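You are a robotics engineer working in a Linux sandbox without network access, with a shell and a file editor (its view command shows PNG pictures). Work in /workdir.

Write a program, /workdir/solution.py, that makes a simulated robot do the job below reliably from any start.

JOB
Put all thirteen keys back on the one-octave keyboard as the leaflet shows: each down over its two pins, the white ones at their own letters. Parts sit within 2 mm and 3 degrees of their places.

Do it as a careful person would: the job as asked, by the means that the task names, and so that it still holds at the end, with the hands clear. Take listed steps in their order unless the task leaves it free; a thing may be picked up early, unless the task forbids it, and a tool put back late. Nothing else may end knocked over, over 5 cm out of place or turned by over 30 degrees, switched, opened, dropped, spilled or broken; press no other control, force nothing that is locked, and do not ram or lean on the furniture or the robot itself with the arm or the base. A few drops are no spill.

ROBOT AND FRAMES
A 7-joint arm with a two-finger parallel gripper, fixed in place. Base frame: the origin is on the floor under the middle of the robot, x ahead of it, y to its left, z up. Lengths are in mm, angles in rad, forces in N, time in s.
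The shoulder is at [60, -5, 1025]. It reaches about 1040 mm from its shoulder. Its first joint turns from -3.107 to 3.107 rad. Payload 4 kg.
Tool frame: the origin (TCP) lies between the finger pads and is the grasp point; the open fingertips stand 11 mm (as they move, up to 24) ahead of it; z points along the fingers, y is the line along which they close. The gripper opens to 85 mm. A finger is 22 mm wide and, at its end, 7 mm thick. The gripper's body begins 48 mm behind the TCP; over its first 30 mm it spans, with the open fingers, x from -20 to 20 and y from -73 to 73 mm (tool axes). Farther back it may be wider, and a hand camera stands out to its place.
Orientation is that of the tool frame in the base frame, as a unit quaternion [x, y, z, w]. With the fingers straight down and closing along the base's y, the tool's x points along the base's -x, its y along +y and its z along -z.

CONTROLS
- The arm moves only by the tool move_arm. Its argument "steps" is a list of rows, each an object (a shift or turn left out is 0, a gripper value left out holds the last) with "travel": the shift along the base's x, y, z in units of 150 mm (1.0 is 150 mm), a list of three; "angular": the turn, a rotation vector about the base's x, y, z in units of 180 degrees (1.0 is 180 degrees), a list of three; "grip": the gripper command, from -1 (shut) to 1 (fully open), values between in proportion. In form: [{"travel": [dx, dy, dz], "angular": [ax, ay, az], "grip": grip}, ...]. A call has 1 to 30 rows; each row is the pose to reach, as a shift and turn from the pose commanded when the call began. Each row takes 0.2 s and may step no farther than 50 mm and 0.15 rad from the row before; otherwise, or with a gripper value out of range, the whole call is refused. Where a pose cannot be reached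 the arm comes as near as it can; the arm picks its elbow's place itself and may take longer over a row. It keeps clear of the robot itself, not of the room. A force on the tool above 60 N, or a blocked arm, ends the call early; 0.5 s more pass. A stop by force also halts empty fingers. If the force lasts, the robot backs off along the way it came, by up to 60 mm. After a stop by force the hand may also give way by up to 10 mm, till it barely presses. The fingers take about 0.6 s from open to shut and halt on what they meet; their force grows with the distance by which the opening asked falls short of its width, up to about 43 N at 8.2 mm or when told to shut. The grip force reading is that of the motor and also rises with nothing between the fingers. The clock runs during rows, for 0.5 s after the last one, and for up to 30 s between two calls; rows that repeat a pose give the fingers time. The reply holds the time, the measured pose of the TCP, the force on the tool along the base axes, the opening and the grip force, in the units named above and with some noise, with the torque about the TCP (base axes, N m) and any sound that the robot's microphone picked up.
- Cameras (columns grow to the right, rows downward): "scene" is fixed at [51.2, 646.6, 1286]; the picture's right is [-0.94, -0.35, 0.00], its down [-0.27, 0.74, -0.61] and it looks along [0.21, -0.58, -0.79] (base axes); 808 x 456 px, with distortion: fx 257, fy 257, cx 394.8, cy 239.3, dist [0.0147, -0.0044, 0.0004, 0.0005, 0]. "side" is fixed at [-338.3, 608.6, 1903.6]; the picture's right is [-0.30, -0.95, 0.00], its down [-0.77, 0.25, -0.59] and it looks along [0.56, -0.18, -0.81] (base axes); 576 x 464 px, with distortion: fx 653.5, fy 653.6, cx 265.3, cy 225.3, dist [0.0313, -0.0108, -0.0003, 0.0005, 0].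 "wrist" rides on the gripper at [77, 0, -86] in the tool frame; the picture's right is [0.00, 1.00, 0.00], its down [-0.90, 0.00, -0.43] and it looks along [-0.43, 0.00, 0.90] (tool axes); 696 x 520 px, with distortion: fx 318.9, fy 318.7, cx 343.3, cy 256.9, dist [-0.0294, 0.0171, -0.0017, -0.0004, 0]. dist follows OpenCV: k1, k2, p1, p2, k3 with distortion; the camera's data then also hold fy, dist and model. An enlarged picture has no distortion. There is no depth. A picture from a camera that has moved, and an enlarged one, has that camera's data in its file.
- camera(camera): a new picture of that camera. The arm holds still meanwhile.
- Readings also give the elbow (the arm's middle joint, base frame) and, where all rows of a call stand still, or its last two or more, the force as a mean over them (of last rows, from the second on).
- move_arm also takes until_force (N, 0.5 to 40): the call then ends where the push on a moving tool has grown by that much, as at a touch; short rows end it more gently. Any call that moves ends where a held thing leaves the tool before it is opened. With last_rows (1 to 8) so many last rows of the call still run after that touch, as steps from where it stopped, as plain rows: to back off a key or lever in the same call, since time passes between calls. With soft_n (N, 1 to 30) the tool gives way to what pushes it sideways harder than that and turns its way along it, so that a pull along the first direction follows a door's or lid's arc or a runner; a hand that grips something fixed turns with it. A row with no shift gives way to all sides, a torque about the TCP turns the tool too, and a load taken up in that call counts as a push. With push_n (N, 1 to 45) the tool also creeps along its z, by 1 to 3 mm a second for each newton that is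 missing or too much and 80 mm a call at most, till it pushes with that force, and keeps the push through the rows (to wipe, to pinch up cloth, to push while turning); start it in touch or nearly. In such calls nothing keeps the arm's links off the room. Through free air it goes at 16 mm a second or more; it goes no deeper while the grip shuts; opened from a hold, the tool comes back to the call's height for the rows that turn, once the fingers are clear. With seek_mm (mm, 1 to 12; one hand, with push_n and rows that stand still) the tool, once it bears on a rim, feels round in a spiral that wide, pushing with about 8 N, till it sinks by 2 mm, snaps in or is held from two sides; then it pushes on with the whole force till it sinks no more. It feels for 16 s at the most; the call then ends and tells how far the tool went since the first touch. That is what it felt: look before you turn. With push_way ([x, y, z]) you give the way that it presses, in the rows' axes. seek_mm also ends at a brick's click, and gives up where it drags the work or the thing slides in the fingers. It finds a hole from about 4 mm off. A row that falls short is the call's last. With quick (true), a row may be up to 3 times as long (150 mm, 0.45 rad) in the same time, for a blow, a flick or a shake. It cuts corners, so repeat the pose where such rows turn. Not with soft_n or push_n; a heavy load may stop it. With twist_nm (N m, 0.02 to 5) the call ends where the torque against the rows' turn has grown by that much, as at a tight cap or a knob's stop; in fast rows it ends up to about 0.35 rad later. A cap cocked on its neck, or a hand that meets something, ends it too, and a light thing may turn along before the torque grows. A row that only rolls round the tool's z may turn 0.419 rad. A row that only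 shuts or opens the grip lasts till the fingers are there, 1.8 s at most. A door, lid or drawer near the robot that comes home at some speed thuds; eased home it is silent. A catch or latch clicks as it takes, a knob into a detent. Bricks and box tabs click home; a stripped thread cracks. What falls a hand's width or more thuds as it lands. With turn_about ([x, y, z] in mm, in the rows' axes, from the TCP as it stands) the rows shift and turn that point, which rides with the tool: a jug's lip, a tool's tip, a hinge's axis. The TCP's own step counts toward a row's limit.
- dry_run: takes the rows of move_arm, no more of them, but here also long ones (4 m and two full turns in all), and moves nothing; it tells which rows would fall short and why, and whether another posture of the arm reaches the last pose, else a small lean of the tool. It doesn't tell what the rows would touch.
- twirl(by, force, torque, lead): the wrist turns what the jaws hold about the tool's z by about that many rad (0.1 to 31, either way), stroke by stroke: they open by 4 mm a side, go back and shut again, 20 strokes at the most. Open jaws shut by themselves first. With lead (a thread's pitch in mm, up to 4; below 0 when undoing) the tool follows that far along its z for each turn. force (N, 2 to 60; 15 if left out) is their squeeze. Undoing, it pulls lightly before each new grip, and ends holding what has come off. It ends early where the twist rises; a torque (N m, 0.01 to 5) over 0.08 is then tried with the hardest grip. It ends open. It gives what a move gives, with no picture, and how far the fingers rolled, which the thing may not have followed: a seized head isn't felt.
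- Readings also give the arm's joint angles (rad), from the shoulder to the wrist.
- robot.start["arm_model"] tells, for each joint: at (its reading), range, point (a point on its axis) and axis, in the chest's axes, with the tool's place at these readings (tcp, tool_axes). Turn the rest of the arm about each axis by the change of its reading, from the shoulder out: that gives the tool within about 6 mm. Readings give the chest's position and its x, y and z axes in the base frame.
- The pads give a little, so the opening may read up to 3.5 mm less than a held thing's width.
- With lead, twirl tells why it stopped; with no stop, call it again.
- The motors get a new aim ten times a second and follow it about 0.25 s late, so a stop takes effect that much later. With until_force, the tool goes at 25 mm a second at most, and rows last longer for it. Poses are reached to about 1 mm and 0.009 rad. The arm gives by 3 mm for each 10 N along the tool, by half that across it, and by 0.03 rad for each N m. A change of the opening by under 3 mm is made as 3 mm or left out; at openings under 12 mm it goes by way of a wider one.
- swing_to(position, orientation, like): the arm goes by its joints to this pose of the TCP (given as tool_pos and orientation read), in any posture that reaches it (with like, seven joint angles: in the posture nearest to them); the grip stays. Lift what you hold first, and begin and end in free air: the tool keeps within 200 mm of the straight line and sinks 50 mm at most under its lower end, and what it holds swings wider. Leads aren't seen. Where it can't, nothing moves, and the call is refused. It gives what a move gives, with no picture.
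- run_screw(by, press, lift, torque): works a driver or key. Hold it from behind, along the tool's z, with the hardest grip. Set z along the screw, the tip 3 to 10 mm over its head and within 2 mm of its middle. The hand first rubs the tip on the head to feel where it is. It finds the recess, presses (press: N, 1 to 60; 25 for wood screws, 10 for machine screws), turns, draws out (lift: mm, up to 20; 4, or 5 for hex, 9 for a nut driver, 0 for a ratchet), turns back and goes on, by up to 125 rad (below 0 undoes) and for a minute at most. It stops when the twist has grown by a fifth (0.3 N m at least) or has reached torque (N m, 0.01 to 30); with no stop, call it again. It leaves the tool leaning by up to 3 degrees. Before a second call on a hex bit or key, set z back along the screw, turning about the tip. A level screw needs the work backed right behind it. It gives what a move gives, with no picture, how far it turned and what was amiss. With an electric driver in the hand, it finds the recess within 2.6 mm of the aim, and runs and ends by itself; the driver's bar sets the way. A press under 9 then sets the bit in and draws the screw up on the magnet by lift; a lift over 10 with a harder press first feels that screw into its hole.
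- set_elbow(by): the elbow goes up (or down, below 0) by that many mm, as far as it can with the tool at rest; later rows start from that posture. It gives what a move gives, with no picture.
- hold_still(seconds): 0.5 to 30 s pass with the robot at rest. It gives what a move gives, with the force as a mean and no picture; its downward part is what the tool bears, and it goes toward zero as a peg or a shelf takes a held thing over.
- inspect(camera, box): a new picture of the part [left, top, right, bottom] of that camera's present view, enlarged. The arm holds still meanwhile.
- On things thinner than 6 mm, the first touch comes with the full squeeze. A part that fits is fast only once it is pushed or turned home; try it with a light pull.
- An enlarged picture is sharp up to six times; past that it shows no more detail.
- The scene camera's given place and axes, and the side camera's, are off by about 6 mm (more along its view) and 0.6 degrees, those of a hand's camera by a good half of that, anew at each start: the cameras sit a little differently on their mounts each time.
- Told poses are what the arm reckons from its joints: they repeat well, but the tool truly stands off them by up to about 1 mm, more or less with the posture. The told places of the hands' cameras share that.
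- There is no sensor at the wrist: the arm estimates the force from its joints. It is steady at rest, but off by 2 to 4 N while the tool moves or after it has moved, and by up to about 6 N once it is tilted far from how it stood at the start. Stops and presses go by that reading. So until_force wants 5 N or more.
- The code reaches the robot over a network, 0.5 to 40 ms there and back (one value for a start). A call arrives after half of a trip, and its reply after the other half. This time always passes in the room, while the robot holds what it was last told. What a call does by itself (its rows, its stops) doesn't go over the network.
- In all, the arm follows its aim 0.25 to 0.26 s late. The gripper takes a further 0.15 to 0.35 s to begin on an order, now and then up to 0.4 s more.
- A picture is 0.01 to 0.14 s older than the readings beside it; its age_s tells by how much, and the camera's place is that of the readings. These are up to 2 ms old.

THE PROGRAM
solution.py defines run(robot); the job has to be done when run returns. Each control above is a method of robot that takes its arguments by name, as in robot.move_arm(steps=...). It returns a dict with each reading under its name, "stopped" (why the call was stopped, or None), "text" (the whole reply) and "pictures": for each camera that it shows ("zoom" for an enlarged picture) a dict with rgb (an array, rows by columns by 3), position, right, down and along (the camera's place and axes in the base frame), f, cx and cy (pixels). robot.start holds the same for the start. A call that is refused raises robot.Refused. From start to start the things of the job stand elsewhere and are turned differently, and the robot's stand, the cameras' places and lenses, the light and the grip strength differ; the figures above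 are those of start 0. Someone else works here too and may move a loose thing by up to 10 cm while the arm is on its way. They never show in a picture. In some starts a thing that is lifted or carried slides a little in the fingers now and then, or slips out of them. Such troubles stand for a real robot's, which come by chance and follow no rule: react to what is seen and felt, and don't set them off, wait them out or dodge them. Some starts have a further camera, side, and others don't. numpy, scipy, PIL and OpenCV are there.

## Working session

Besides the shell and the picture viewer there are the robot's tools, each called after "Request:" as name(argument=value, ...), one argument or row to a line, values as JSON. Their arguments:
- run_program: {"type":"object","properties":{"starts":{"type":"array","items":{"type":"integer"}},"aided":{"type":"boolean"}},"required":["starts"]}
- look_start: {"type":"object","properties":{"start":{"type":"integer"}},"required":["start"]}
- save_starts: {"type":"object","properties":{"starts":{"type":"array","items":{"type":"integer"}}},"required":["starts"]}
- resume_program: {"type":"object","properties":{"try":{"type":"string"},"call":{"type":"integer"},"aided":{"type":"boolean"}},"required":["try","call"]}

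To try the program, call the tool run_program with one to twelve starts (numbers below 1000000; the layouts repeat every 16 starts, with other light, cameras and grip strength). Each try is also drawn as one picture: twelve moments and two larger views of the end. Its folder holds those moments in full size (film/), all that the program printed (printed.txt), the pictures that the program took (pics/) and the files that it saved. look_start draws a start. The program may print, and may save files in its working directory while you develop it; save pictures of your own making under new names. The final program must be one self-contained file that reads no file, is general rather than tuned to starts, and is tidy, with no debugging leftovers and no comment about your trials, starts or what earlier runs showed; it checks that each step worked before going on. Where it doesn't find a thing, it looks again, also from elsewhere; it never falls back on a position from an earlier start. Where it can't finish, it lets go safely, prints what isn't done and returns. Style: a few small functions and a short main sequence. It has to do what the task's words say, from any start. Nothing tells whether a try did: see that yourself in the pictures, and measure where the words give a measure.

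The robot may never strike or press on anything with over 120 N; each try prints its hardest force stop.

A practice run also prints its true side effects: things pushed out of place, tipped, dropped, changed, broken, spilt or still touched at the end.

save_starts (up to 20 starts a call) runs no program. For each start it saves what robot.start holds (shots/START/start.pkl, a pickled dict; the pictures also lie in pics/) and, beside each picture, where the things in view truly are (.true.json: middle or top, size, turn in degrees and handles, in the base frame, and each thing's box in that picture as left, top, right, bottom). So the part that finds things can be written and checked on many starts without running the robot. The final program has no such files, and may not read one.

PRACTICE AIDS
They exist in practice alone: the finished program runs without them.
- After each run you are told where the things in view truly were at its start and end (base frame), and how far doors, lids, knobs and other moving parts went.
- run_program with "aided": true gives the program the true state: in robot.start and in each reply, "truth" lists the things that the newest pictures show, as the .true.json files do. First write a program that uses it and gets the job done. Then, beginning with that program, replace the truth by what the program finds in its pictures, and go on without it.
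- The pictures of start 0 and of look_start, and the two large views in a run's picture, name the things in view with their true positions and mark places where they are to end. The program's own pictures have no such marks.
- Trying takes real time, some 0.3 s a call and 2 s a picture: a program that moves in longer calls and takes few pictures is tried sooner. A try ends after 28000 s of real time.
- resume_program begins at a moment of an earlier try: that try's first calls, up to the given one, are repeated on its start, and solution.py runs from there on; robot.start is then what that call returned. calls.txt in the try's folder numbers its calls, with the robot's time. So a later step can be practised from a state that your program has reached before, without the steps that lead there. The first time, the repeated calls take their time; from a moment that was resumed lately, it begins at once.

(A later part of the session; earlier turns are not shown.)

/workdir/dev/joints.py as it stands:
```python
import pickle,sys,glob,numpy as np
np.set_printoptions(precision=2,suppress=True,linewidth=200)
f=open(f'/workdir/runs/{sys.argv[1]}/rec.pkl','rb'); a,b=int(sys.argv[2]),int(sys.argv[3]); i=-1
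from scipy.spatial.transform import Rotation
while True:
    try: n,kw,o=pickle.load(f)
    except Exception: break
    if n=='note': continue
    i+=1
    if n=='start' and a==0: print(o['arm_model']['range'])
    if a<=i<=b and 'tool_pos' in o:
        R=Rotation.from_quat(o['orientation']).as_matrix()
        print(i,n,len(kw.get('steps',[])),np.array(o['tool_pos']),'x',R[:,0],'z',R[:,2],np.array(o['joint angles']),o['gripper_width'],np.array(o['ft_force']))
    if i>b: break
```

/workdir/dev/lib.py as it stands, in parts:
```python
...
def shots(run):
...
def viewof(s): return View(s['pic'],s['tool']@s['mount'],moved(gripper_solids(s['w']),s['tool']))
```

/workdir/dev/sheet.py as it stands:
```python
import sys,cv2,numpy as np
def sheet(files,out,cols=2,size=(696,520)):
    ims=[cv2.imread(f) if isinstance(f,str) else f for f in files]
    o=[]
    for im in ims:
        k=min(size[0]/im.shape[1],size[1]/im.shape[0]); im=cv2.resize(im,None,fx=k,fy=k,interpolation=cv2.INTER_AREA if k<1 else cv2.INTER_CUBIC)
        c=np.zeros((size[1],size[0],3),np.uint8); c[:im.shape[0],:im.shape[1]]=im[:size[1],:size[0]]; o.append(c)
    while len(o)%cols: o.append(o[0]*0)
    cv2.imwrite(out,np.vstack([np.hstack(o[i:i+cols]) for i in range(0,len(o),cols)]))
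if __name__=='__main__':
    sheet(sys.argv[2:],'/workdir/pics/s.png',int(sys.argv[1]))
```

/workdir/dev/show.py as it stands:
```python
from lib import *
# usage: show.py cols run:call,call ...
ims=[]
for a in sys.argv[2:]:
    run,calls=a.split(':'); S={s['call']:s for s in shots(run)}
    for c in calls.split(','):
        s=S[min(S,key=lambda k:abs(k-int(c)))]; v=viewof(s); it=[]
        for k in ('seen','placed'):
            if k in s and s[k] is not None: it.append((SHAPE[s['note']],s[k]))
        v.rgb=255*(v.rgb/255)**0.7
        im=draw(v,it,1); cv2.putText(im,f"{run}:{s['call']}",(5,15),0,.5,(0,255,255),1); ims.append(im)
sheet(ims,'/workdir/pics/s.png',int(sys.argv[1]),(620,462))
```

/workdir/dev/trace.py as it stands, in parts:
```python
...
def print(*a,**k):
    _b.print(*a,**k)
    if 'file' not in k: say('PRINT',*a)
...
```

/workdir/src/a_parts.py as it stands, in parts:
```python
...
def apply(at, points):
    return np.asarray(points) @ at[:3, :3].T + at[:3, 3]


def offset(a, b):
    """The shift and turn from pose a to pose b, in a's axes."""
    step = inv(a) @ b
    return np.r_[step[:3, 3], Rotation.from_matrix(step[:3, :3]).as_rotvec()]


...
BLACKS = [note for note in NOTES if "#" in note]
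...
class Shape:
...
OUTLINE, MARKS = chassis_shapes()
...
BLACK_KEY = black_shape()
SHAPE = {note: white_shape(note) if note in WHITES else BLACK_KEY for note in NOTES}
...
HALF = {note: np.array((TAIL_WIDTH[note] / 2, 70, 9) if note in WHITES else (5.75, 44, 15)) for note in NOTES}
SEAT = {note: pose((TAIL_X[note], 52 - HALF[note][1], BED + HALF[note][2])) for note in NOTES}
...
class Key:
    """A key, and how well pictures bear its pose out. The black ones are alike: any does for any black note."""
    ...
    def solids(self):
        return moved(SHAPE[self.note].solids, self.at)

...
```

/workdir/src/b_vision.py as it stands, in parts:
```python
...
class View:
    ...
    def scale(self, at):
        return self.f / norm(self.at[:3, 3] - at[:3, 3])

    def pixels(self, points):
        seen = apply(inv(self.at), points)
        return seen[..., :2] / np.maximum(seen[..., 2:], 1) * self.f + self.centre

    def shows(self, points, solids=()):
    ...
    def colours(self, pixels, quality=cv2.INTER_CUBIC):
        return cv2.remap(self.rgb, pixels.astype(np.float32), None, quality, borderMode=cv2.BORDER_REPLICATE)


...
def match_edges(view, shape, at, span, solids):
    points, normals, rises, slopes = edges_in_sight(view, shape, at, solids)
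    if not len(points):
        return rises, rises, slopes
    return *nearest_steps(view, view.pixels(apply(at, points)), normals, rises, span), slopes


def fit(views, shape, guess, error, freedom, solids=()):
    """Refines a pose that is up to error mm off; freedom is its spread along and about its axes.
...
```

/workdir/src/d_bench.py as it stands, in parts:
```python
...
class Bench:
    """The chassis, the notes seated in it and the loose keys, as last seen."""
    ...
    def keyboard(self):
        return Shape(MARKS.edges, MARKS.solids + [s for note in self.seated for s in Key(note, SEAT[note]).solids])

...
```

View /workdir/pics/s.png

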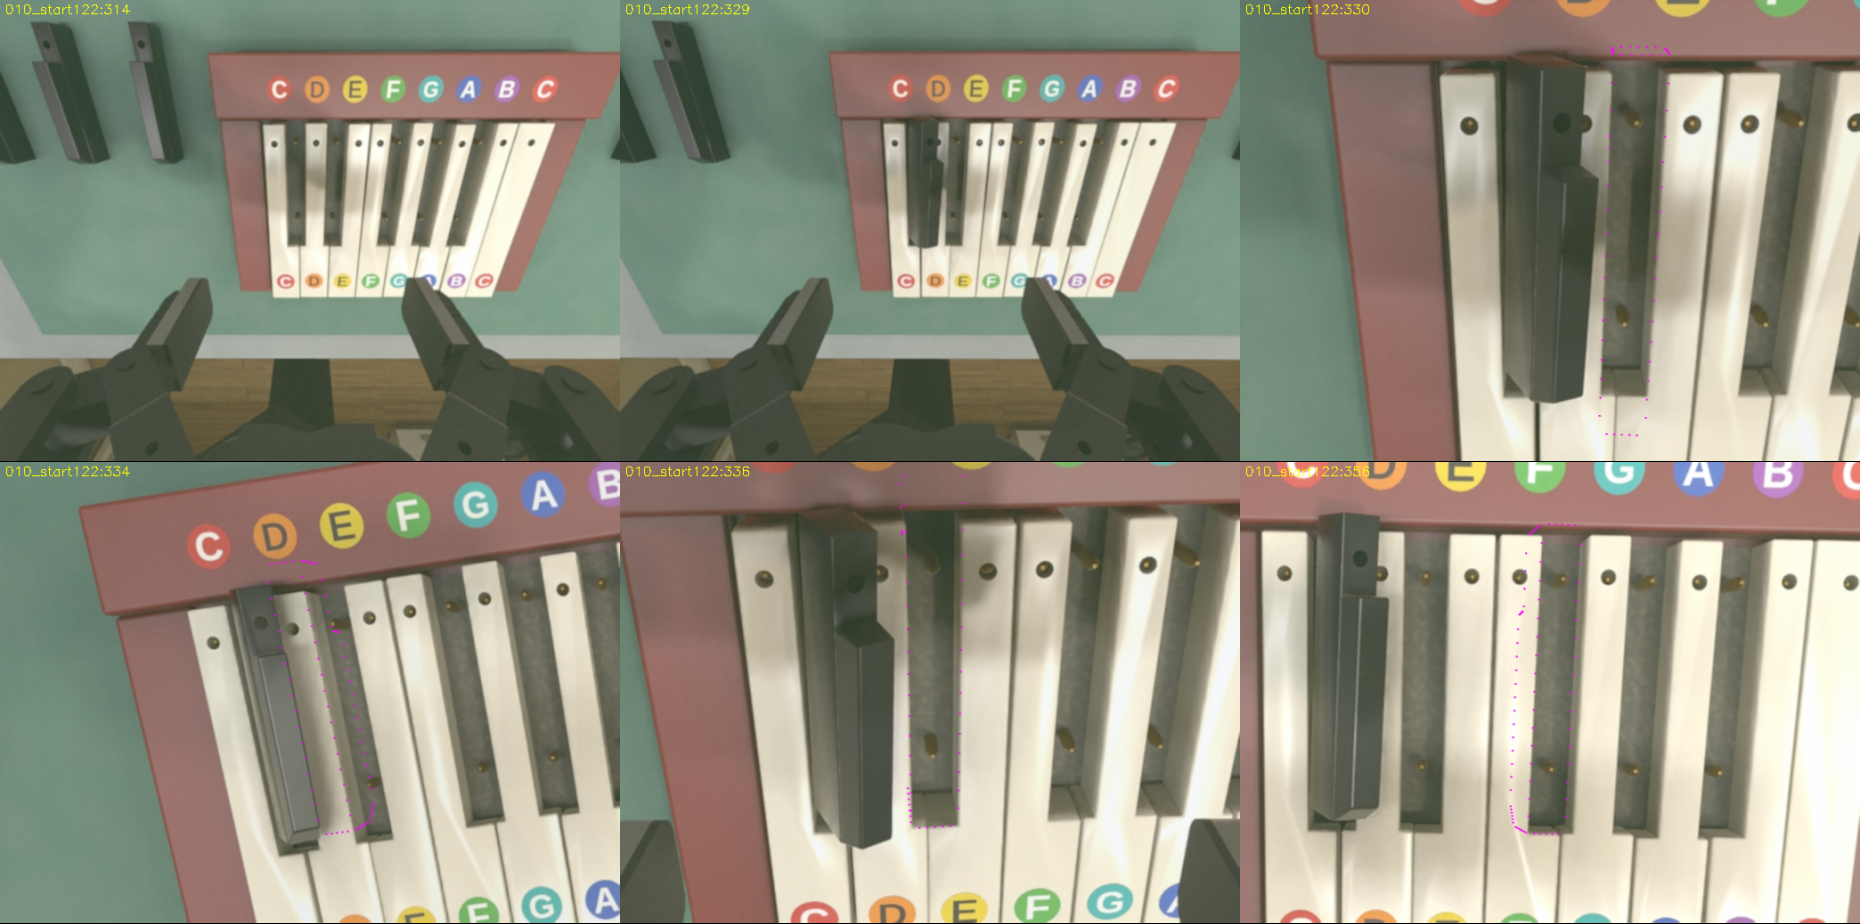

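```bash
cd /workdir; grep -n -B6 -A12 "slipped" runs/010_start105/log.txt | cut -c1-220 | head -60; grep -n "SETDOWN\|INJECT" runs/010_start105/log.txt | cut -c1-200;  grep -n "SETDOWN\|INJECT\|slipped" runs/010_start122/log.txt | cut -c1-200
```

```text
101-[135] add E 0.97 [612.6 248.3 755.7] yaw -72.9 pitch 0.3 roll -3.1
102-[135]  scan 25 C 4 2.8s
103-[137]   recognise 8 E 0.98 [612.3 249.3 755.7] yaw -73.0 pitch 0.4 roll 0.5
104-[137] hover E 0.98 [612.3 249.3 755.7] yaw -73.0 pitch 0.4 roll 0.5
105-[142] picked 13.4 29.4 0.95 [-0.06 -0.16  0.31  0.03 -0.01 -0.09]
106-[143]    # move_arm ['stopped in row 3: the held thing left the tool; the commanded pose is now the measured one']
107:[143] PRINT E: it slipped out of the fingers
108-[149]   recognise 8 E 0.97 [630.5 253.1 756. ] yaw -73.7 pitch 0.1 roll -1.8
109-[149] add E 0.97 [630.5 253.1 756. ] yaw -73.7 pitch 0.1 roll -1.8
110-[149]  scan 26 C 4 3.2s
111-[151]   recognise 8 E 0.98 [630.4 253.8 755.8] yaw -73.7 pitch 0.4 roll 1.0
112-[151] hover E 0.98 [630.4 253.8 755.8] yaw -73.7 pitch 0.4 roll 1.0
113-[156] picked 13.4 29.1 0.97 [-0.04 -0.21  0.06 -0.04 -0.03  0.24]
114-[159]  chassis True 0.88 [ 0.09 -0.04  0.    0.    0.    0.03]
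115-[160] held E True 0.92 [-0.06 -0.28 -0.03 -0.1  -0.04  0.21]
116-[162]  let go [495.1 447.1 776.1] yaw -142.1 pitch -0.1 roll 0.1
117-[167]  chassis True 0.86 [-0.31 -0.17  0.    0.    0.    0.08]
118-[168] placed E True True 0.99 [ 0.1  -0.03 -0.51 -0.22  0.29  0.01]
119-[170]   recognise 8 F 0.89 [203.3 627.5 755.5] yaw -45.0 pitch 0.2 roll -0.8
78:[87] INJECT D 0.32
97:[126] INJECT E 0.31
122:[176] INJECT F 0.57
147:[232] INJECT A 0.58
172:[287] INJECT high C 0.94
182:[309] SETDOWN high C 0.00 [669.7 160.4 758. ] yaw 135.4 pitch 0.0 roll 90.2 [ 0.68  1.11  1.09  1.13 -0.94  1.38 -2.08]
188:[326] SETDOWN high C 0.00 [612.4 248.  818.3] yaw 135.7 pitch 89.9 roll -156.1 [ 0.41  0.85 -0.72  1.81 -1.55 -1.25 -2.35]
194:[341] SETDOWN high C 0.00 [670.  160.6 755.8] yaw 134.9 pitch -0.0 roll 0.0 [-0.84  1.54 -1.51  1.96 -1.25 -0.79  2.66]
532:[762] INJECT G# 0.93
543:[785] SETDOWN A# 0.00 [316.1 514.  752.8] yaw 135.1 pitch 0.1 roll 90.1 [ 0.58  1.33 -1.47  1.29 -1.83 -1.54 -1.06]
549:[802] SETDOWN A# 0.00 [280.6 549.8 790.5] yaw 135.2 pitch 89.8 roll -111.7 [ 0.95  1.22 -1.24  1.84 -1.28 -1.71 -2.35]
556:[819] SETDOWN A# 0.00 [589.7 240.7 762.4] yaw 135.1 pitch -0.1 roll -0.0 [-0.7   1.53 -1.41  2.25 -0.72 -0.86  2.03]
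568:[847] INJECT A# 0.04
55:[51] INJECT C 0.97
77:[88] SETDOWN C 0.00 [624.8 206.3 753.6] yaw 135.1 pitch -0.1 roll -89.9 [ 0.83  1.09  1.1   1.29 -0.95  1.31 -2.1 ]
83:[105] SETDOWN C 0.00 [624.4 206.2 816.4] yaw 107.5 pitch 89.9 roll 138.2 [-0.1   0.68 -0.02  1.81 -1.2   0.78 -0.95]
89:[121] SETDOWN C 0.00 [624.3 205.6 756. ] yaw 135.4 pitch 0.0 roll 0.3 [-0.42  0.87 -0.63  2.12  0.38 -0.28  0.51]
109:[168] INJECT E 1
143:[243] INJECT A 0.13
179:[323] INJECT C# 1
326:[569] SETDOWN A# 0.00 [315.6 514.  752.4] yaw 135.4 pitch 0.1 roll 89.7 [ 0.72  0.95 -0.77  1.41  0.75  1.03  2.28]
332:[586] SETDOWN A# 0.00 [282.3 547.3 790. ] yaw 129.8 pitch 90.0 roll -106.3 [1.95 0.79 0.49 1.89 1.04 0.45 0.97]
339:[604] SETDOWN A# 0.00 [591.  239.1 762.3] yaw 135.0 pitch -0.0 roll 0.0 [ 0.73  1.01  0.91  2.29  0.92 -1.37 -0.63]
343:[613] INJECT D# 0.27
357:[642] SETDOWN A# 0.00 [316.5 513.8 752.2] yaw 134.9 pitch 0.1 roll -90.2 [ 1.64  1.13  1.21  1.34  2.1  -1.35  0.34]
363:[660] SETDOWN A# 0.00 [282.2 547.  790.1] yaw 96.8 pitch 89.9 roll -163.6 [ 1.45  1.16  1.25  1.9   1.32 -1.72  2.37]
```

```bash
cd /workdir; cat > solution.py <<'E'
import numpy as np
def run(robot):
    print([k for k in robot.start])
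    s=robot.move_arm(steps=[{"travel":[-0.1*i,-0.1*i,0.18*i]} for i in range(1,11)])
    print(s['text'])
    j=s['joint angles']
    for like in ([0.7,0.4,0,1.5,0,1.2,1.5],):
        try:
            s=robot.swing_to(position=s['tool_pos'],orientation=s['orientation'],like=like)
            print(s['text'])
        except robot.Refused as e: print('refused',e)
E
```

```text
(no output)
```

Request:
resume_program(
  try="010_start105",
  call=359,
)

```text
start 105: the program ran to its end; ended at 520 s after 2 calls; force stops 0; side effects: none; picture: runs/011_start105/film.png
truly, at the start (base frame, mm): keyboard chassis middle [482.0, 414.0, 764.0], turned -142.0 degrees; white key middle [593.0, 238.0, 755.0], turned -45.0 degrees; white key middle [280.0, 550.0, 755.0], turned -45.0 degrees; white key middle [666.0, 164.0, 755.0], turned -45.0 degrees; white key middle [206.0, 624.0, 755.0], turned -45.0 degrees; white key middle [317.0, 513.0, 755.0], turned -45.0 degrees; white key middle [629.0, 201.0, 755.0], turned -45.0 degrees; white key middle [243.0, 587.0, 755.0], turned -45.0 degrees; white key middle [556.0, 274.0, 755.0], turned -45.0 degrees; black key middle [289.0, 739.0, 761.0], turned -86.0 degrees; black key middle [379.0, 662.0, 761.0], turned -45.0 degrees; black key middle [421.0, 619.0, 761.0], turned -45.0 degrees; black key middle [672.0, 368.0, 761.0], turned -45.0 degrees; black key middle [718.0, 322.0, 761.0], turned -45.0 degrees; work mat middle [482.0, 440.0, 743.0], turned -45.0 degrees
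truly, at the end (base frame, mm): keyboard chassis middle [482.0, 414.0, 764.0], turned -142.0 degrees; white key middle [536.0, 479.0, 775.0], turned -142.0 degrees; white key middle [517.0, 465.0, 775.0], turned -142.0 degrees; white key middle [498.0, 450.0, 775.0], turned -142.0 degrees; white key middle [480.0, 435.0, 775.0], turned -142.0 degrees; white key middle [462.0, 421.0, 775.0], turned -142.0 degrees; white key middle [443.0, 406.0, 775.0], turned -142.0 degrees; white key middle [424.0, 392.0, 775.0], turned -142.0 degrees; white key middle [405.0, 378.0, 775.0], turned -142.0 degrees; black key middle [289.0, 739.0, 761.0], turned -86.0 degrees; black key middle [379.0, 662.0, 761.0], turned -45.0 degrees; black key middle [421.0, 619.0, 761.0], turned -45.0 degrees; black key middle [672.0, 368.0, 761.0], turned -45.0 degrees; black key middle [718.0, 322.0, 761.0], turned -45.0 degrees; work mat middle [482.0, 440.0, 743.0], turned -45.0 degrees
['stopped', 'text', 'clock', 'tool_pos', 'orientation', 'ft_force', 'moment', 'gripper_width', 'finger_force', 'joint angles', 'elbow', "joints allow a turn about the tool's z of", 'chest position', 'chest axes', 'pictures', 'arm_model']
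clock: 502.2
tool_pos: [376.6, 311.1, 1156.8]
orientation: [0.9, -0.437, 0.001, -0.002]
ft_force: [-1.4, -1.8, 0.3]
moment: [0.42, -0.12, -0.36]
gripper_width: 85.1
finger_force: 0.0
joint angles: [0.127, 0.684, -1.545, 1.094, -2.403, -1.916, 0.874]
elbow: [320.2, 21.9, 1354.9]
joints allow a turn about the tool's z of: [4.363, -2.269]
chest position: [-0.0, 0.1, 1024.7]
chest axes: [[1.0, 0.0, 0.0], [0.0, 1.0, 0.0], [0.0, 0.0, 1.0]]
clock: 520.4
tool_pos: [376.9, 311.7, 1157.1]
orientation: [0.9, -0.435, 0.0, 0.0]
ft_force: [-1.3, -2.1, 1.1]
moment: [0.3, -0.1, -0.45]
gripper_width: 85.1
finger_force: 0.0
joint angles: [1.466, 0.496, 1.288, 1.141, -0.489, 1.819, -1.244]
elbow: [91.0, 203.0, 1392.1]
chest position: [-0.0, 0.1, 1024.7]
chest axes: [[1.0, 0.0, 0.0], [0.0, 1.0, 0.0], [0.0, 0.0, 1.0]]
```

```bash
cd /workdir/dev; python3 joints.py 010_start105 138 145; sed -n 138,146p ../runs/010_start105/calls.txt | cut -c1-200; grep -h "held " ../runs/010_start1*/log.txt | grep -v "held up"| cut -c1-120
```

```text
138 move_arm 3 [626.4 256.4 827.5] x [0.96 0.3  0.  ] z [ 0.02 -0.05 -1.  ] [ 0.64  0.96  0.42  1.09 -0.31  1.15  0.04] 28.2 [-0.8 -0.5 -1.4]
139 move_arm 2 [627.5 253.1 806.4] x [0.96 0.29 0.01] z [ 0.01  0.01 -1.  ] [ 0.59  0.97  0.38  1.13 -0.35  1.09  0.09] 28.2 [ 0.1 -0.5  1.5]
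140 move_arm 11 [627.3 253.2 777.8] x [0.96 0.29 0.01] z [ 0.01  0.01 -1.  ] [ 0.58  1.01  0.37  1.15 -0.36  1.04  0.1 ] 27.5 [-0.2 -2.7  0.4]
141 move_arm 3 [627.7 253.6 778.4] x [0.96 0.29 0.01] z [ 0.01  0.01 -1.  ] [ 0.58  1.01  0.37  1.15 -0.36  1.04  0.1 ] 13.4 [ 0.4 -3.   0.4]
143 move_arm 3 [628.1 253.6 835.4] x [0.96 0.29 0.01] z [ 0.    0.01 -1.  ] [ 0.58  0.94  0.37  1.1  -0.34  1.16  0.08] 0.0 [-0.7 -1.8 -1.2]
144 move_arm 3 [628.1 253.7 835.4] x [0.96 0.29 0.01] z [ 0.    0.01 -1.  ] [ 0.58  0.94  0.37  1.1  -0.34  1.16  0.08] 8.0 [-0.6 -2.  -1.3]
145 move_arm 6 [628.  253.4 881. ] x [0.96 0.29 0.01] z [ 0.    0.01 -1.  ] [ 0.58  0.89  0.38  1.04 -0.31  1.25  0.06] 8.0 [ 0.  -0.6 -0.7]
138 165.8 s move_arm
139 166.8 s move_arm
140 169.5 s move_arm
141 171.0 s move_arm
142 171.0 s inspect
143 172.2 s move_arm
144 173.5 s move_arm
145 175.2 s move_arm
146 176.9 s move_arm
[71] held C True 0.97 [-0.12  0.03 -0.08 -0.06 -0.02 -0.03]
[110] held D True 0.96 [-0.07  0.22 -0.04 -0.24 -0.03  0.03]
[143]    # move_arm ['stopped in row 3: the held thing left the tool; the commanded pose is now the measured one']
[160] held E True 0.92 [-0.06 -0.28 -0.03 -0.1  -0.04  0.21]
[197] held F True 0.9 [ 0.05 -0.3  -0.02 -0.07  0.01  0.24]
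[216] held G True 0.66 [  0.03  -1.29 -14.9   16.52  -0.18   0.41]
[252] held A True 0.95 [-0.05  0.05 -0.48  0.01  0.01 -0.1 ]
[271] held B True 0.84 [-0.02  0.01  0.24  0.06  0.   -0.02]
[305] held high C True 1.0 [ 0.17  0.15  0.   -0.18  0.   -0.23]
[322] held high C True 0.84 [ 0.48  0.81  0.09 -0.02  0.01 -2.17]
[337] held high C True 0.97 [ 0.05 -0.43 -0.89 -0.96 -0.02  0.11]
[353] held high C True 0.9 [-0.03  0.51 -2.48  3.51 -0.02  0.03]
[781] held A# True 0.95 [-0.31  0.16 -0.02  0.07 -0.09 -0.45]
[798] held A# True 1.0 [ 0.28 -0.47  0.05  0.03  0.06  0.72]
[815] held A# True 0.86 [-0.05  0.68 -5.33  5.62  0.   -0.01]
[831] held A# True 0.78 [0.05 0.1  0.21 0.44 0.02 0.01]
[873] held A# True 0.89 [0.2  1.16 1.58 1.36 0.09 0.07]
[84] held C True 0.9 [ 0.35 -0.06  0.24 -0.15 -0.07  0.51]
[101] held C True 0.76 [-0.02 -0.31 -0.07  0.11  0.   -0.49]
[117] held C True 0.94 [ 0.07 -0.78 -1.74 -1.19  0.01  0.1 ]
[133] held C True 0.96 [-0.01 -0.2   0.13  0.12 -0.01  0.19]
[152] held D True 0.95 [ 0.05 -0.11  0.02 -0.11  0.03 -0.06]
[189] held E True 0.94 [-0.01 -0.01 -0.39 -0.12 -0.05  0.36]
[208] held F True 0.89 [ 0.06 -0.31  0.09 -0.23  0.    0.08]
[227] held G True 0.93 [ 0.02 -0.01 -0.1  -0.    0.01  0.08]
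[264] held A True 0.95 [-0.06  0.26 -0.05  0.08 -0.04  0.02]
[288] held B True 0.9 [-0.02 -0.08 -0.3  -0.05  0.02 -0.1 ]
[307] held high C True 0.92 [-0.01 -0.38 -0.41  0.01 -0.01 -0.  ]
[565] held A# True 0.99 [ 0.75 -2.69  0.09 -0.19  0.16  3.25]
[582] held A# True 1.0 [ 0.41 -0.7  -0.01  0.11  0.05  0.37]
[600] held A# True 0.84 [-0.02  0.62 -4.99  5.9   0.03  0.11]
[638] held A# True 0.97 [ 0.3   0.19  0.04  0.14 -0.14  0.22]
[656] held A# True 0.98 [-0.4  -1.08  0.1   0.   -0.06 -0.  ]
```

```bash
cd /workdir; sed -n '315,420p' runs/010_start122/log.txt | cut -c1-150 | grep -v " scan " | head -90
```

```text
[544]   recognise 1 A# 0.50 [494.9 474.1 795. ] yaw -44.9 pitch -0.7 roll 78.9
[544] hover A# 0.50 [494.9 474.1 795. ] yaw -44.9 pitch -0.7 roll 78.9
[548] PRINT C#: the fingers did not close on it as planned
[554]   recognise 16 A# 0.90 [504.2 460.  790.7] yaw -49.4 pitch -0.2 roll 91.7
[554] add A# 0.90 [504.2 460.  790.7] yaw -49.4 pitch -0.2 roll 91.7
[556]   recognise 1 A# 0.75 [506.  461.3 791.1] yaw -49.2 pitch -3.0 roll 92.0
[556] hover A# 0.75 [506.  461.3 791.1] yaw -49.2 pitch -3.0 roll 92.0
[561] picked 30.0 30.5 0.61 [-0.05  0.94 -0.15 -0.04  0.04 -0.13]
[565] held A# True 0.99 [ 0.75 -2.69  0.09 -0.19  0.16  3.25]
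[566]  let go [315.6 514.  752.4] yaw 135.4 pitch 0.1 roll 89.7
[569] SETDOWN A# 0.00 [315.6 514.  752.4] yaw 135.4 pitch 0.1 roll 89.7 [ 0.72  0.95 -0.77  1.41  0.75  1.03  2.28]
[573]   recognise 1 A# 0.87 [315.  513.5 752.9] yaw 135.4 pitch 0.8 roll 90.1
[573] hover A# 0.87 [315.  513.5 752.9] yaw 135.4 pitch 0.8 roll 90.1
[578] picked 30.0 30.8 0.86 [ 1.19 -0.55  0.03  0.08  0.04 -1.85]
[582] held A# True 1.0 [ 0.41 -0.7  -0.01  0.11  0.05  0.37]
[583]  let go [282.3 547.3 790. ] yaw 129.8 pitch 90.0 roll -106.3
[586] SETDOWN A# 0.00 [282.3 547.3 790. ] yaw 129.8 pitch 90.0 roll -106.3 [1.95 0.79 0.49 1.89 1.04 0.45 0.97]
[588]   recognise 1 A# 0.82 [284.2 540.6 790. ] yaw 22.4 pitch 85.3 roll 3.7
[590]   recognise 1 A# 0.85 [284.5 541.2 790.2] yaw 27.5 pitch 84.2 roll -1.8
[590] hover A# 0.85 [284.5 541.2 790.2] yaw 27.5 pitch 84.2 roll -1.8
[595] picked 11.5 30.8 0.66 [-0.08 -0.55  0.3   1.66 -0.01  0.05]
[600] held A# True 0.84 [-0.02  0.62 -4.99  5.9   0.03  0.11]
[601]  let go [591.  239.1 762.3] yaw 135.0 pitch -0.0 roll 0.0
[604] SETDOWN A# 0.00 [591.  239.1 762.3] yaw 135.0 pitch -0.0 roll 0.0 [ 0.73  1.01  0.91  2.29  0.92 -1.37 -0.63]
[607]   recognise 1 A# 0.95 [591.2 238.9 761.8] yaw 135.3 pitch -0.2 roll 0.0
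[607] hover A# 0.95 [591.2 238.9 761.8] yaw 135.3 pitch -0.2 roll 0.0
[612] picked 11.5 31.1 0.86 [-0.1   0.05 -0.16  0.2  -0.12 -0.29]
[613] INJECT D# 0.27
[614] PRINT D#: injected drop
[620]   recognise 16 A# 0.00 [427.3 384.7 760.8] yaw 43.4 pitch 0.0 roll 45.0
[621]   recognise 16 A# 0.56 [600.8 418.2 800.1] yaw -135.9 pitch -13.1 roll 175.6
[623]   second A# 0.37 [601.  417.8 797.8] yaw -136.0 pitch -14.2 roll 175.8
[626]   recognise 8 A# 0.87 [584.5 261.7 765.2] yaw 103.0 pitch 15.2 roll -113.5
[626] add A# 0.87 [584.5 261.7 765.2] yaw 103.0 pitch 15.2 roll -113.5
[629]   recognise 1 A# 0.91 [584.4 262.4 766.2] yaw 102.8 pitch 15.7 roll -113.8
[629] hover A# 0.91 [584.4 262.4 766.2] yaw 102.8 pitch 15.7 roll -113.8
[634] picked 30.0 30.4 0.84 [-0.36 -0.27 -0.04  0.11 -0.07  0.75]
[638] held A# True 0.97 [ 0.3   0.19  0.04  0.14 -0.14  0.22]
[639]  let go [316.5 513.8 752.2] yaw 134.9 pitch 0.1 roll -90.2
[642] SETDOWN A# 0.00 [316.5 513.8 752.2] yaw 134.9 pitch 0.1 roll -90.2 [ 1.64  1.13  1.21  1.34  2.1  -1.35  0.34]
[646]   recognise 1 A# 0.90 [315.6 513.5 752.3] yaw 134.9 pitch 0.7 roll -90.0
[646] hover A# 0.90 [315.6 513.5 752.3] yaw 134.9 pitch 0.7 roll -90.0
[651] picked 30.0 31.0 0.89 [-0.31 -0.76  0.08 -0.05 -0.05  1.08]
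[656] held A# True 0.98 [-0.4  -1.08  0.1   0.   -0.06 -0.  ]
[657]  let go [282.2 547.  790.1] yaw 96.8 pitch 89.9 roll -163.6
[660] SETDOWN A# 0.00 [282.2 547.  790.1] yaw 96.8 pitch 89.9 roll -163.6 [ 1.45  1.16  1.25  1.9   1.32 -1.72  2.37]
[662]   recognise 1 A# 0.86 [273.8 542.1 791. ] yaw -58.7 pitch 86.3 roll -11.3
[664]   recognise 1 A# 0.49 [276.9 539.9 790.2] yaw -68.9 pitch 84.2 roll -14.9
[666]   recognise 1 A# 0.34 [275.1 548.6 790. ] yaw -71.2 pitch 84.0 roll 13.5
[666] PRINT D#: it is no longer where it was seen
[672]   recognise 8 A# 0.67 [495.2 457.6 803.4] yaw -45.5 pitch -0.7 roll 167.1
[673]   recognise 8 A# 0.68 [425.7 455.3 796.9] yaw -45.2 pitch -0.6 roll 171.3
[674]   recognise 8 A# 0.63 [477.8 475.5 800.7] yaw 137.4 pitch -3.6 roll -173.3
[675]   recognise 8 A# 0.45 [525.3 424.6 801.7] yaw -44.7 pitch 0.3 roll 179.4
[676]   recognise 8 A# 0.11 [436.8 509.6 781.7] yaw -49.8 pitch -26.2 roll -5.4
[677]   recognise 8 A# 0.28 [ 84.4 681.2 750.6] yaw -42.4 pitch 4.6 roll 91.3
[679]   second A# 0.39 [426.4 456.2 797. ] yaw -42.3 pitch 4.6 roll 171.2
[681]   second A# 0.43 [494.8 460.4 806.5] yaw -44.9 pitch 0.2 roll 166.8
[683]   second A# 0.39 [478.4 474.8 798.9] yaw 135.2 pitch -0.1 roll -174.6
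[686]   recognise 8 A# 0.67 [834.3 464.2 770.9] yaw 120.6 pitch 7.8 roll -172.9
[687]   recognise 8 A# 0.86 [569.  378.8 803.2] yaw 135.3 pitch 3.6 roll 179.8
[687] add A# 0.86 [569.  378.8 803.2] yaw 135.3 pitch 3.6 roll 179.8
[689]   recognise 1 A# 0.90 [553.7 367.8 812.3] yaw 135.1 pitch 3.0 roll 179.6
[691]   recognise 1 A# 0.69 [548.1 363.1 814.7] yaw 134.8 pitch -5.4 roll -179.3
[693]   recognise 1 A# 0.65 [559.4 375.7 811.4] yaw 134.6 pitch -7.6 roll -179.0
[693] hover A# 0.65 [559.4 375.7 811.4] yaw 134.6 pitch -7.6 roll -179.0
[697] PRINT D#: the fingers did not close on it as planned
[703]   recognise 16 A# 0.44 [454.1 410.4 798.6] yaw 43.9 pitch 0.9 roll -0.4
[706]   recognise 8 A# 0.54 [531.1 426.9 792.8] yaw -45.0 pitch 0.3 roll -105.6
[707]   recognise 8 A# 0.73 [493.6 464.3 794. ] yaw 134.7 pitch -1.2 roll 98.9
[708]   recognise 8 A# 0.55 [565.8 392.4 793.3] yaw 135.2 pitch -3.3 roll 92.1
[709]   recognise 8 A# 0.54 [504.1 449.  802. ] yaw -44.2 pitch -1.9 roll -178.8
[710]   recognise 8 A# 0.43 [464.6 493.7 785. ] yaw 133.7 pitch -2.5 roll -166.7
[711]   recognise 8 A# 0.28 [456.9 502.  788.2] yaw 131.4 pitch -6.5 roll -179.0
[713]   second A# 0.55 [494.7 463.8 797.1] yaw 135.1 pitch -0.1 roll 99.7
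[713] add A# 0.55 [494.7 463.8 797.1] yaw 135.1 pitch -0.1 roll 99.7
[715]   recognise 1 A# 0.39 [488.1 458.3 805.2] yaw 134.3 pitch 2.4 roll 108.7
[715] PRINT D#: it is no longer where it was seen
[723]   recognise 8 A# 0.83 [500.6 453.1 808.1] yaw 135.0 pitch 1.2 roll -176.6
[723] add A# 0.83 [500.6 453.1 808.1] yaw 135.0 pitch 1.2 roll -176.6
[725]   recognise 1 A# 0.60 [502.8 449.3 800.1] yaw 135.2 pitch -8.4 roll -161.2
[727]   recognise 1 A# 0.54 [488.9 453.9 803.7] yaw 137.7 pitch -8.8 roll -176.4
[729]   recognise 1 A# 0.73 [477.8 464.3 809.7] yaw 135.0 pitch 0.4 roll 178.6
[729] hover A# 0.73 [477.8 464.3 809.7] yaw 135.0 pitch 0.4 roll 178.6
[733] PRINT D#: the fingers did not close on it as planned
[741]   recognise 8 A# 0.69 [499.4 451.1 821.9] yaw 135.0 pitch -2.4 roll 176.9
[742]   recognise 8 A# 0.81 [483.7 469.9 808.8] yaw 135.0 pitch -1.3 roll 172.8
[742] add A# 0.81 [483.7 469.9 808.8] yaw 135.0 pitch -1.3 roll 172.8
[744]   recognise 1 A# 0.73 [482.7 464.5 816.6] yaw 134.9 pitch -1.9 roll -179.7
[746]   recognise 1 A# 0.74 [478.3 466.3 817.7] yaw 135.1 pitch -3.5 roll -179.7
```

```bash
cd /workdir/dev; python3 show.py 3 010_start105:211,216 010_start122:588,600,662,666 && grep -A8 "^\[209\]" ../runs/010_start105/log.txt | head -20;  grep -B4 -A8 "^\[216\]" ../runs/010_start105/log.txt; python3 joints.py 010_start105 208 222
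```

```text
[207]   recognise 8 G 0.88 [316.1 514.9 755.8] yaw -45.0 pitch 0.3 roll -1.0
[207] hover G 0.88 [316.1 514.9 755.8] yaw -45.0 pitch 0.3 roll -1.0
[212] picked 12.5 30.0 0.92 [ 0.12 -0.17 -0.2  -0.04  0.02  0.38]
[215]  chassis True 0.92 [ 0.08  0.02  0.    0.    0.   -0.01]
[216] held G True 0.66 [  0.03  -1.29 -14.9   16.52  -0.18   0.41]
[218]  let go [462.8 422.1 776.2] yaw -141.9 pitch 0.0 roll 0.3
[223]  chassis True 0.85 [-0.28  0.17  0.    0.    0.    0.04]
[224] placed G True True 0.86 [ 0.31 -0.06  0.31  0.38 -0.14  0.08]
[226]   recognise 8 A 0.89 [630.9 199.7 755.5] yaw -44.9 pitch 0.1 roll 0.2
[226] hover A 0.89 [630.9 199.7 755.5] yaw -44.9 pitch 0.1 roll 0.2
[231] picked 12.5 29.9 0.97 [-0.03  0.08  0.16  0.07 -0.03  0.07]
[232] INJECT A 0.58
[233] PRINT A: injected drop
208 move_arm 3 [327.4 526.3 828. ] x [ 0.7   0.71 -0.  ] z [ 0.   -0.01 -1.  ] [ 1.22  0.87  0.23  1.24 -0.2   1.05 -0.18] 26.9 [-0.4 -2.9  1. ]
209 move_arm 2 [326.9 526.6 806. ] x [0.7  0.71 0.01] z [ 0.01 -0.01 -1.  ] [ 1.22  0.9   0.23  1.27 -0.2   1.   -0.18] 26.9 [-1.6 -2.2 -0.9]
210 move_arm 11 [327.1 526.  777.7] x [0.7  0.71 0.  ] z [ 0.01 -0.01 -1.  ] [ 1.22  0.94  0.22  1.28 -0.2   0.94 -0.18] 26.9 [-1.5 -0.8 -0.7]
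211 move_arm 3 [327.  526.1 777.7] x [0.7  0.71 0.  ] z [ 0.01 -0.01 -1.  ] [ 1.22  0.94  0.22  1.28 -0.2   0.94 -0.18] 12.5 [-1.5 -1.  -0.5]
213 move_arm 3 [327.1 526.8 835.1] x [0.71 0.71 0.  ] z [ 0.01 -0.01 -1.  ] [ 1.22  0.86  0.23  1.24 -0.18  1.06 -0.2 ] 12.5 [-2.2 -1.7 -1.4]
214 move_arm 14 [480.8 398.9 839.9] x [ 0.62 -0.78 -0.01] z [-0.01  0.01 -1.  ] [ 1.07  0.89  0.63  1.29 -0.54  1.13 -1.29] 12.5 [-1.7 -0.2  1. ]
217 move_arm 4 [478.5 400.3 828.2] x [ 0.59 -0.76 -0.28] z [-0.17  0.22 -0.96] [ 0.85  0.88  0.47  1.33 -0.72  1.15 -1.09] 12.5 [-2.3 -2.  -0.4]
218 move_arm 12 [479.  400.8 806.5] x [ 0.59 -0.76 -0.29] z [-0.17  0.23 -0.96] [ 0.85  0.91  0.46  1.35 -0.74  1.09 -1.06] 12.5 [ 1.6 -0.5  0.8]
219 move_arm 3 [478.6 400.5 806. ] x [ 0.59 -0.76 -0.29] z [-0.18  0.23 -0.96] [ 0.84  0.92  0.45  1.34 -0.74  1.1  -1.06] 19.2 [-2.2 -1.8  0.2]
220 move_arm 6 [486.3 389.7 849.3] x [ 0.59 -0.76 -0.29] z [-0.18  0.23 -0.96] [ 0.83  0.85  0.47  1.31 -0.7   1.19 -1.09] 19.2 [-2.6 -0.8 -0.3]
221 move_arm 3 [486.5 389.6 849.3] x [ 0.59 -0.76 -0.29] z [-0.18  0.23 -0.96] [ 0.83  0.85  0.47  1.31 -0.7   1.19 -1.09] 85.1 [-2.5 -0.9 -0.4]
222 move_arm 4 [526.4 461.7 886.4] x [ 0.61 -0.79  0.  ] z [-0. -0. -1.] [ 0.99  1.02  0.64  0.81 -0.53  1.44 -1.45] 85.1 [-1.7 -1.1 -1. ]
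```

View /workdir/pics/s.png

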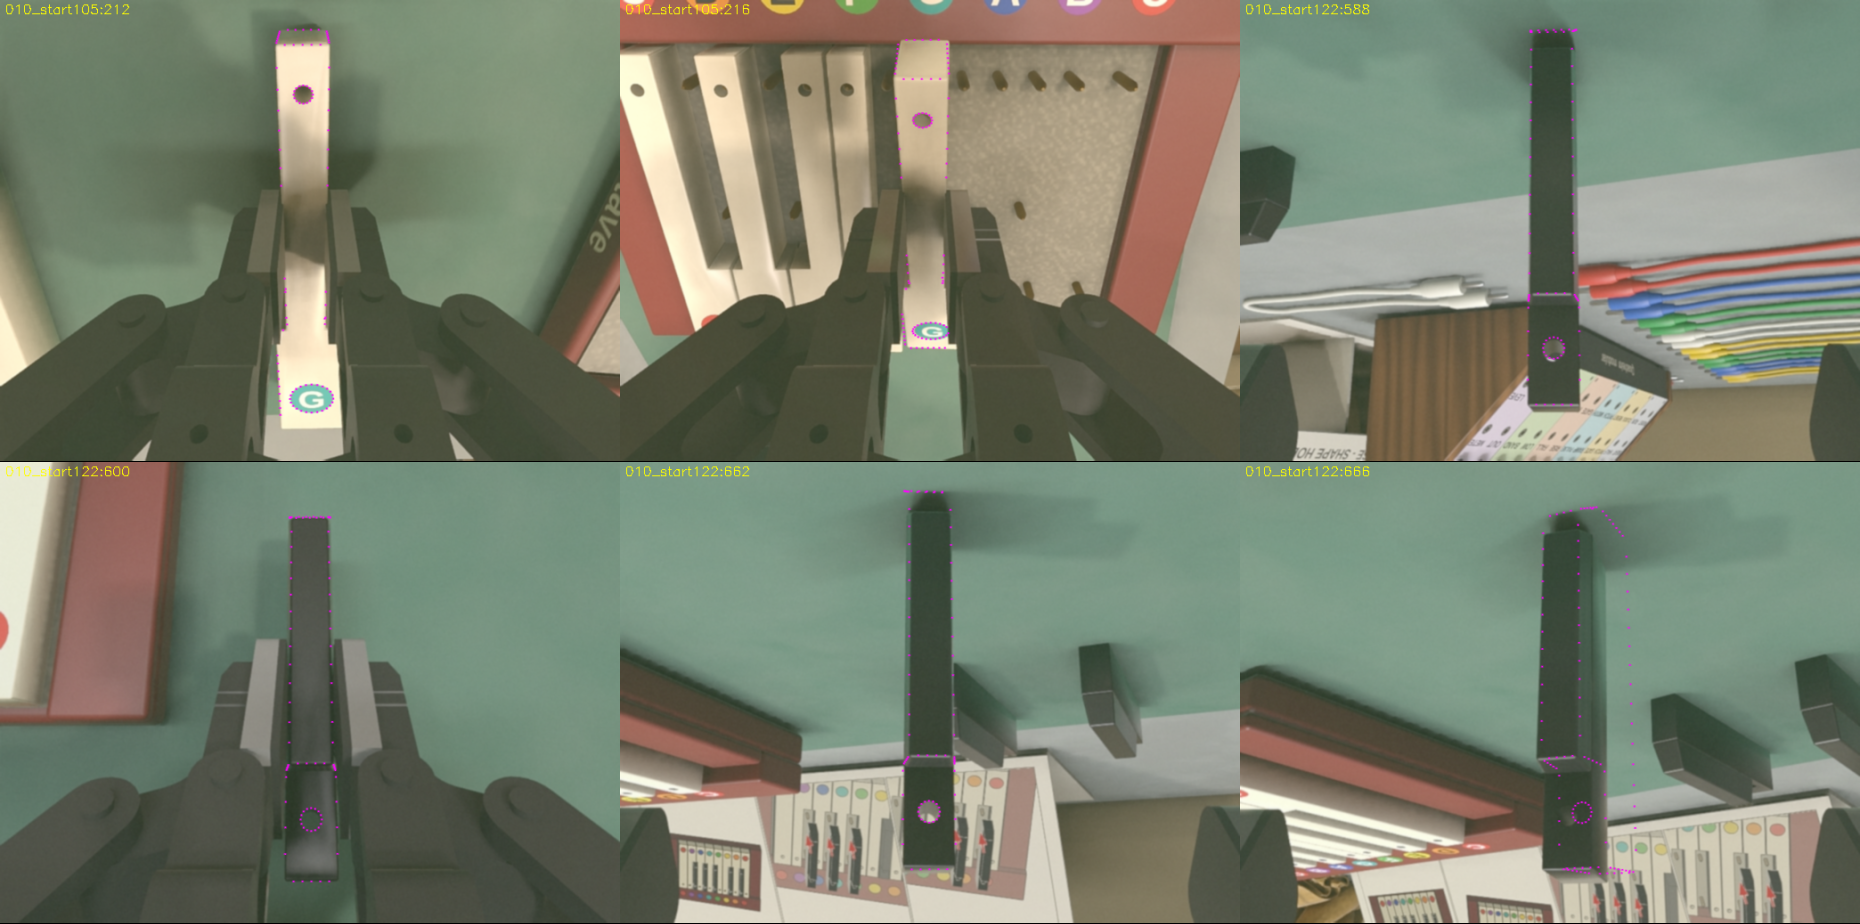

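```bash
cd /workdir/dev; cat > thru.py <<'E'
from lib import *
def benchof(s):
    b=Bench.__new__(Bench); st=s['state']; b.chassis=st['chassis']; b.seated=st['seated']; b.loose=[Key(n,a) for n,a in st['loose']]; return b
def known_edges(b):
    es=[MARKS.edges]
    for n in b.seated:
        e=SHAPE[n].edges.copy(); e['at']+=SEAT[n][:3,3]; es.append(e)
    return np.concatenate(es)
def through(b,view,key):
    e=known_edges(b); P=apply(b.chassis,e['at'])
    hid=view.shows(P)&~view.shows(P,[p+(0,0,0,1.2) for p in key.solids])
    if not hid.any(): return 0,0
    m,w,_=match_edges(view,Shape(e[hid],b.keyboard.solids),b.chassis,max(2.5,1.0*view.scale(key.at)),[])
    return (np.sum(w*(abs(m)<max(1.2,0.6*view.scale(key.at))))/(len(m)+3) if len(m) else 0),len(m)
def inside(view,key):
    h=HALF[key.note]; P=apply(key.at,np.array(list(product((-.55,0,.55),np.linspace(-.85,.85,18),(-.8,-.4,0))))*h)
    P=P[view.shows(P)]
    if not len(P): return np.zeros(3)
    c=view.colours(view.pixels(P)[None])[0].mean(1); return np.percentile(c,[10,50,90])/np.percentile(view.rgb.mean(2),98)
if __name__=='__main__':
  for run in sys.argv[1:]:
    for s in shots(run):
        if 'guess' in s and s['note'] in BLACKS and s.get('truth') is not None:
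            b=benchof(s); key=Key(s['note'],s['seen'])
            if norm(offset(b.chassis,key.at)[:2])>130: continue
            v=viewof(s); T=s['truth']; T=T['things'] if isinstance(T,dict) else T
            d=min([norm(np.array(t['centre'])-key.at[:3,3]) for t in T if t['name'].startswith('black')]+[99])
            sc=fit([v],BLACK_KEY,key.at,0.5,(.1,.1,.1,.001,.001,.001),b.solids(key.at))[1]
            t,n=through(b,v,key)
            if sc>.45: print(s['call'],'TRUE ' if d<4 else 'false',f'{d:.0f} sc {sc:.2f} thru {t:.2f} {n}',inside(v,key))
E
python3 thru.py 010_start122 010_start105 | awk '{print}' | head -90
```

```text
330 false 23 sc 0.79 thru 0.82 60 [0.15 0.23 0.29]
332 false 20 sc 0.57 thru 0.43 96 [0.14 0.21 0.93]
336 false 30 sc 0.89 thru 0.77 42 [0.12 0.25 0.32]
338 false 30 sc 0.70 thru 0.76 43 [0.17 0.26 0.32]
347 false 25 sc 0.76 thru 0.76 44 [0.16 0.24 0.31]
348 false 38 sc 0.49 thru 0.83 93 [0.26 0.79 0.94]
355 false 22 sc 0.62 thru 0.43 20 [0.22 0.29 0.33]
356 false 59 sc 0.98 thru 0.32 38 [0.24 0.31 0.74]
364 false 22 sc 0.74 thru 0.83 61 [0.14 0.22 0.29]
369 false 62 sc 0.62 thru 0.42 21 [0.22 0.28 0.32]
370 false 86 sc 0.69 thru 0.59 28 [0.21 0.29 0.32]
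371 false 5 sc 0.67 thru 0.34 74 [0.2  0.25 0.38]
378 false 90 sc 0.67 thru 0.84 59 [0.14 0.26 0.33]
380 false 93 sc 0.54 thru 0.93 69 [0.23 0.29 0.9 ]
382 false 96 sc 0.79 thru 0.88 88 [0.16 0.27 0.81]
392 false 26 sc 0.81 thru 0.76 48 [0.14 0.22 0.29]
394 false 23 sc 0.86 thru 0.72 34 [0.15 0.27 0.35]
396 false 28 sc 0.71 thru 0.84 35 [0.15 0.26 0.33]
398 false 27 sc 0.70 thru 0.83 47 [0.16 0.25 0.37]
407 false 27 sc 0.89 thru 0.85 52 [0.15 0.24 0.42]
409 false 25 sc 0.67 thru 0.72 29 [0.15 0.26 0.35]
411 false 23 sc 0.61 thru 0.76 30 [0.14 0.27 0.35]
413 false 23 sc 0.61 thru 0.69 30 [0.15 0.27 0.35]
422 false 27 sc 0.97 thru 0.83 50 [0.14 0.22 0.28]
424 false 33 sc 0.72 thru 0.75 45 [0.15 0.25 0.31]
426 false 31 sc 0.69 thru 0.80 43 [0.16 0.25 0.31]
428 false 30 sc 0.73 thru 0.83 43 [0.17 0.26 0.32]
437 false 5 sc 0.61 thru 0.04 77 [0.13 0.19 0.28]
443 false 99 sc 0.57 thru 0.66 137 [0.23 0.57 0.96]
444 false 99 sc 0.64 thru 0.63 38 [0.39 0.92 0.97]
445 false 48 sc 0.51 thru 0.83 95 [0.37 0.79 0.96]
446 false 17 sc 0.65 thru 0.44 20 [0.16 0.22 0.43]
447 false 39 sc 0.54 thru 0.23 23 [0.19 0.29 0.77]
462 false 59 sc 0.50 thru 0.88 22 [0.29 0.33 0.37]
467 TRUE  2 sc 0.60 thru 0.10 88 [0.2  0.27 0.56]
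474 false 61 sc 0.65 thru 0.42 20 [0.19 0.26 0.3 ]
475 TRUE  1 sc 0.83 thru 0.05 87 [0.21 0.3  0.45]
477 TRUE  4 sc 0.52 thru 0.07 92 [0.11 0.18 0.25]
485 false 12 sc 0.65 thru 0.04 81 [0.12 0.19 0.27]
489 false 10 sc 0.60 thru 0.05 79 [0.12 0.18 0.29]
491 false 13 sc 0.65 thru 0.06 83 [0.11 0.18 0.28]
501 false 15 sc 0.59 thru 0.73 49 [0.13 0.2  0.47]
502 false 99 sc 0.54 thru 0.57 50 [0.22 0.51 0.98]
509 false 71 sc 0.54 thru 0.93 93 [0.31 0.88 0.92]
510 false 15 sc 0.60 thru 0.25 20 [0.16 0.23 0.4 ]
511 false 85 sc 0.45 thru 0.98 131 [0.46 0.89 0.99]
512 false 99 sc 0.68 thru 0.82 60 [0.32 0.9  0.96]
513 false 99 sc 0.55 thru 0.84 41 [0.27 0.92 0.98]
514 false 50 sc 0.68 thru 0.00 0 [0.19 0.39 0.47]
520 false 99 sc 0.78 thru 0.60 33 [0.16 0.27 0.35]
522 false 99 sc 0.74 thru 0.80 42 [0.17 0.26 0.84]
524 false 99 sc 0.76 thru 0.85 46 [0.17 0.25 0.81]
534 false 6 sc 0.55 thru 0.41 94 [0.12 0.2  0.45]
540 TRUE  1 sc 0.94 thru 0.11 81 [0.2  0.28 0.52]
542 false 8 sc 0.47 thru 0.13 97 [0.11 0.18 0.24]
544 false 9 sc 0.50 thru 0.14 103 [0.11 0.18 0.31]
554 TRUE  1 sc 0.90 thru 0.05 87 [0.13 0.21 0.28]
556 TRUE  3 sc 0.75 thru 0.14 104 [0.12 0.21 0.28]
621 false 99 sc 0.54 thru 0.66 43 [0.24 0.65 0.97]
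672 false 99 sc 0.67 thru 0.91 42 [0.34 0.92 0.93]
673 false 99 sc 0.68 thru 0.91 39 [0.33 0.95 1.  ]
674 false 99 sc 0.62 thru 0.26 63 [0.36 0.95 0.96]
687 false 99 sc 0.86 thru 0.13 38 [0.24 0.29 0.31]
689 false 99 sc 0.91 thru 0.67 37 [0.16 0.26 0.64]
691 false 99 sc 0.69 thru 0.83 46 [0.17 0.26 0.79]
693 false 99 sc 0.65 thru 0.82 50 [0.18 0.26 0.38]
706 false 99 sc 0.54 thru 0.79 64 [0.26 0.33 0.77]
707 false 99 sc 0.74 thru 0.31 71 [0.35 0.86 0.9 ]
708 false 99 sc 0.55 thru 0.64 56 [0.25 0.32 0.91]
709 false 99 sc 0.52 thru 0.14 52 [0.25 0.34 0.86]
723 false 99 sc 0.81 thru 0.76 27 [0.23 0.29 0.34]
725 false 99 sc 0.52 thru 0.72 50 [0.14 0.24 0.39]
727 false 99 sc 0.55 thru 0.93 89 [0.16 0.27 0.67]
729 false 99 sc 0.71 thru 0.80 37 [0.16 0.24 0.37]
741 false 99 sc 0.62 thru 0.72 32 [0.24 0.29 0.34]
742 false 99 sc 0.81 thru 0.69 27 [0.23 0.28 0.32]
744 false 99 sc 0.75 thru 0.89 72 [0.18 0.27 0.33]
746 false 99 sc 0.74 thru 0.65 33 [0.17 0.26 0.32]
760 false 99 sc 0.59 thru 0.79 68 [0.21 0.25 0.84]
762 false 99 sc 0.76 thru 0.63 61 [0.17 0.24 0.3 ]
764 false 99 sc 0.66 thru 0.74 57 [0.16 0.25 0.32]
780 false 99 sc 0.64 thru 0.88 63 [0.15 0.25 0.63]
782 false 99 sc 0.66 thru 0.80 73 [0.15 0.25 0.87]
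794 false 99 sc 0.61 thru 0.57 25 [0.2  0.27 0.32]
795 false 99 sc 0.74 thru 0.78 47 [0.21 0.29 0.32]
796 false 99 sc 0.65 thru 0.81 64 [0.26 0.35 0.88]
797 false 99 sc 0.83 thru 0.65 33 [0.22 0.27 0.34]
799 false 99 sc 0.63 thru 0.81 44 [0.14 0.26 0.31]
801 false 99 sc 0.68 thru 0.79 49 [0.15 0.24 0.33]
803 false 99 sc 0.68 thru 0.77 50 [0.19 0.31 0.38]
```

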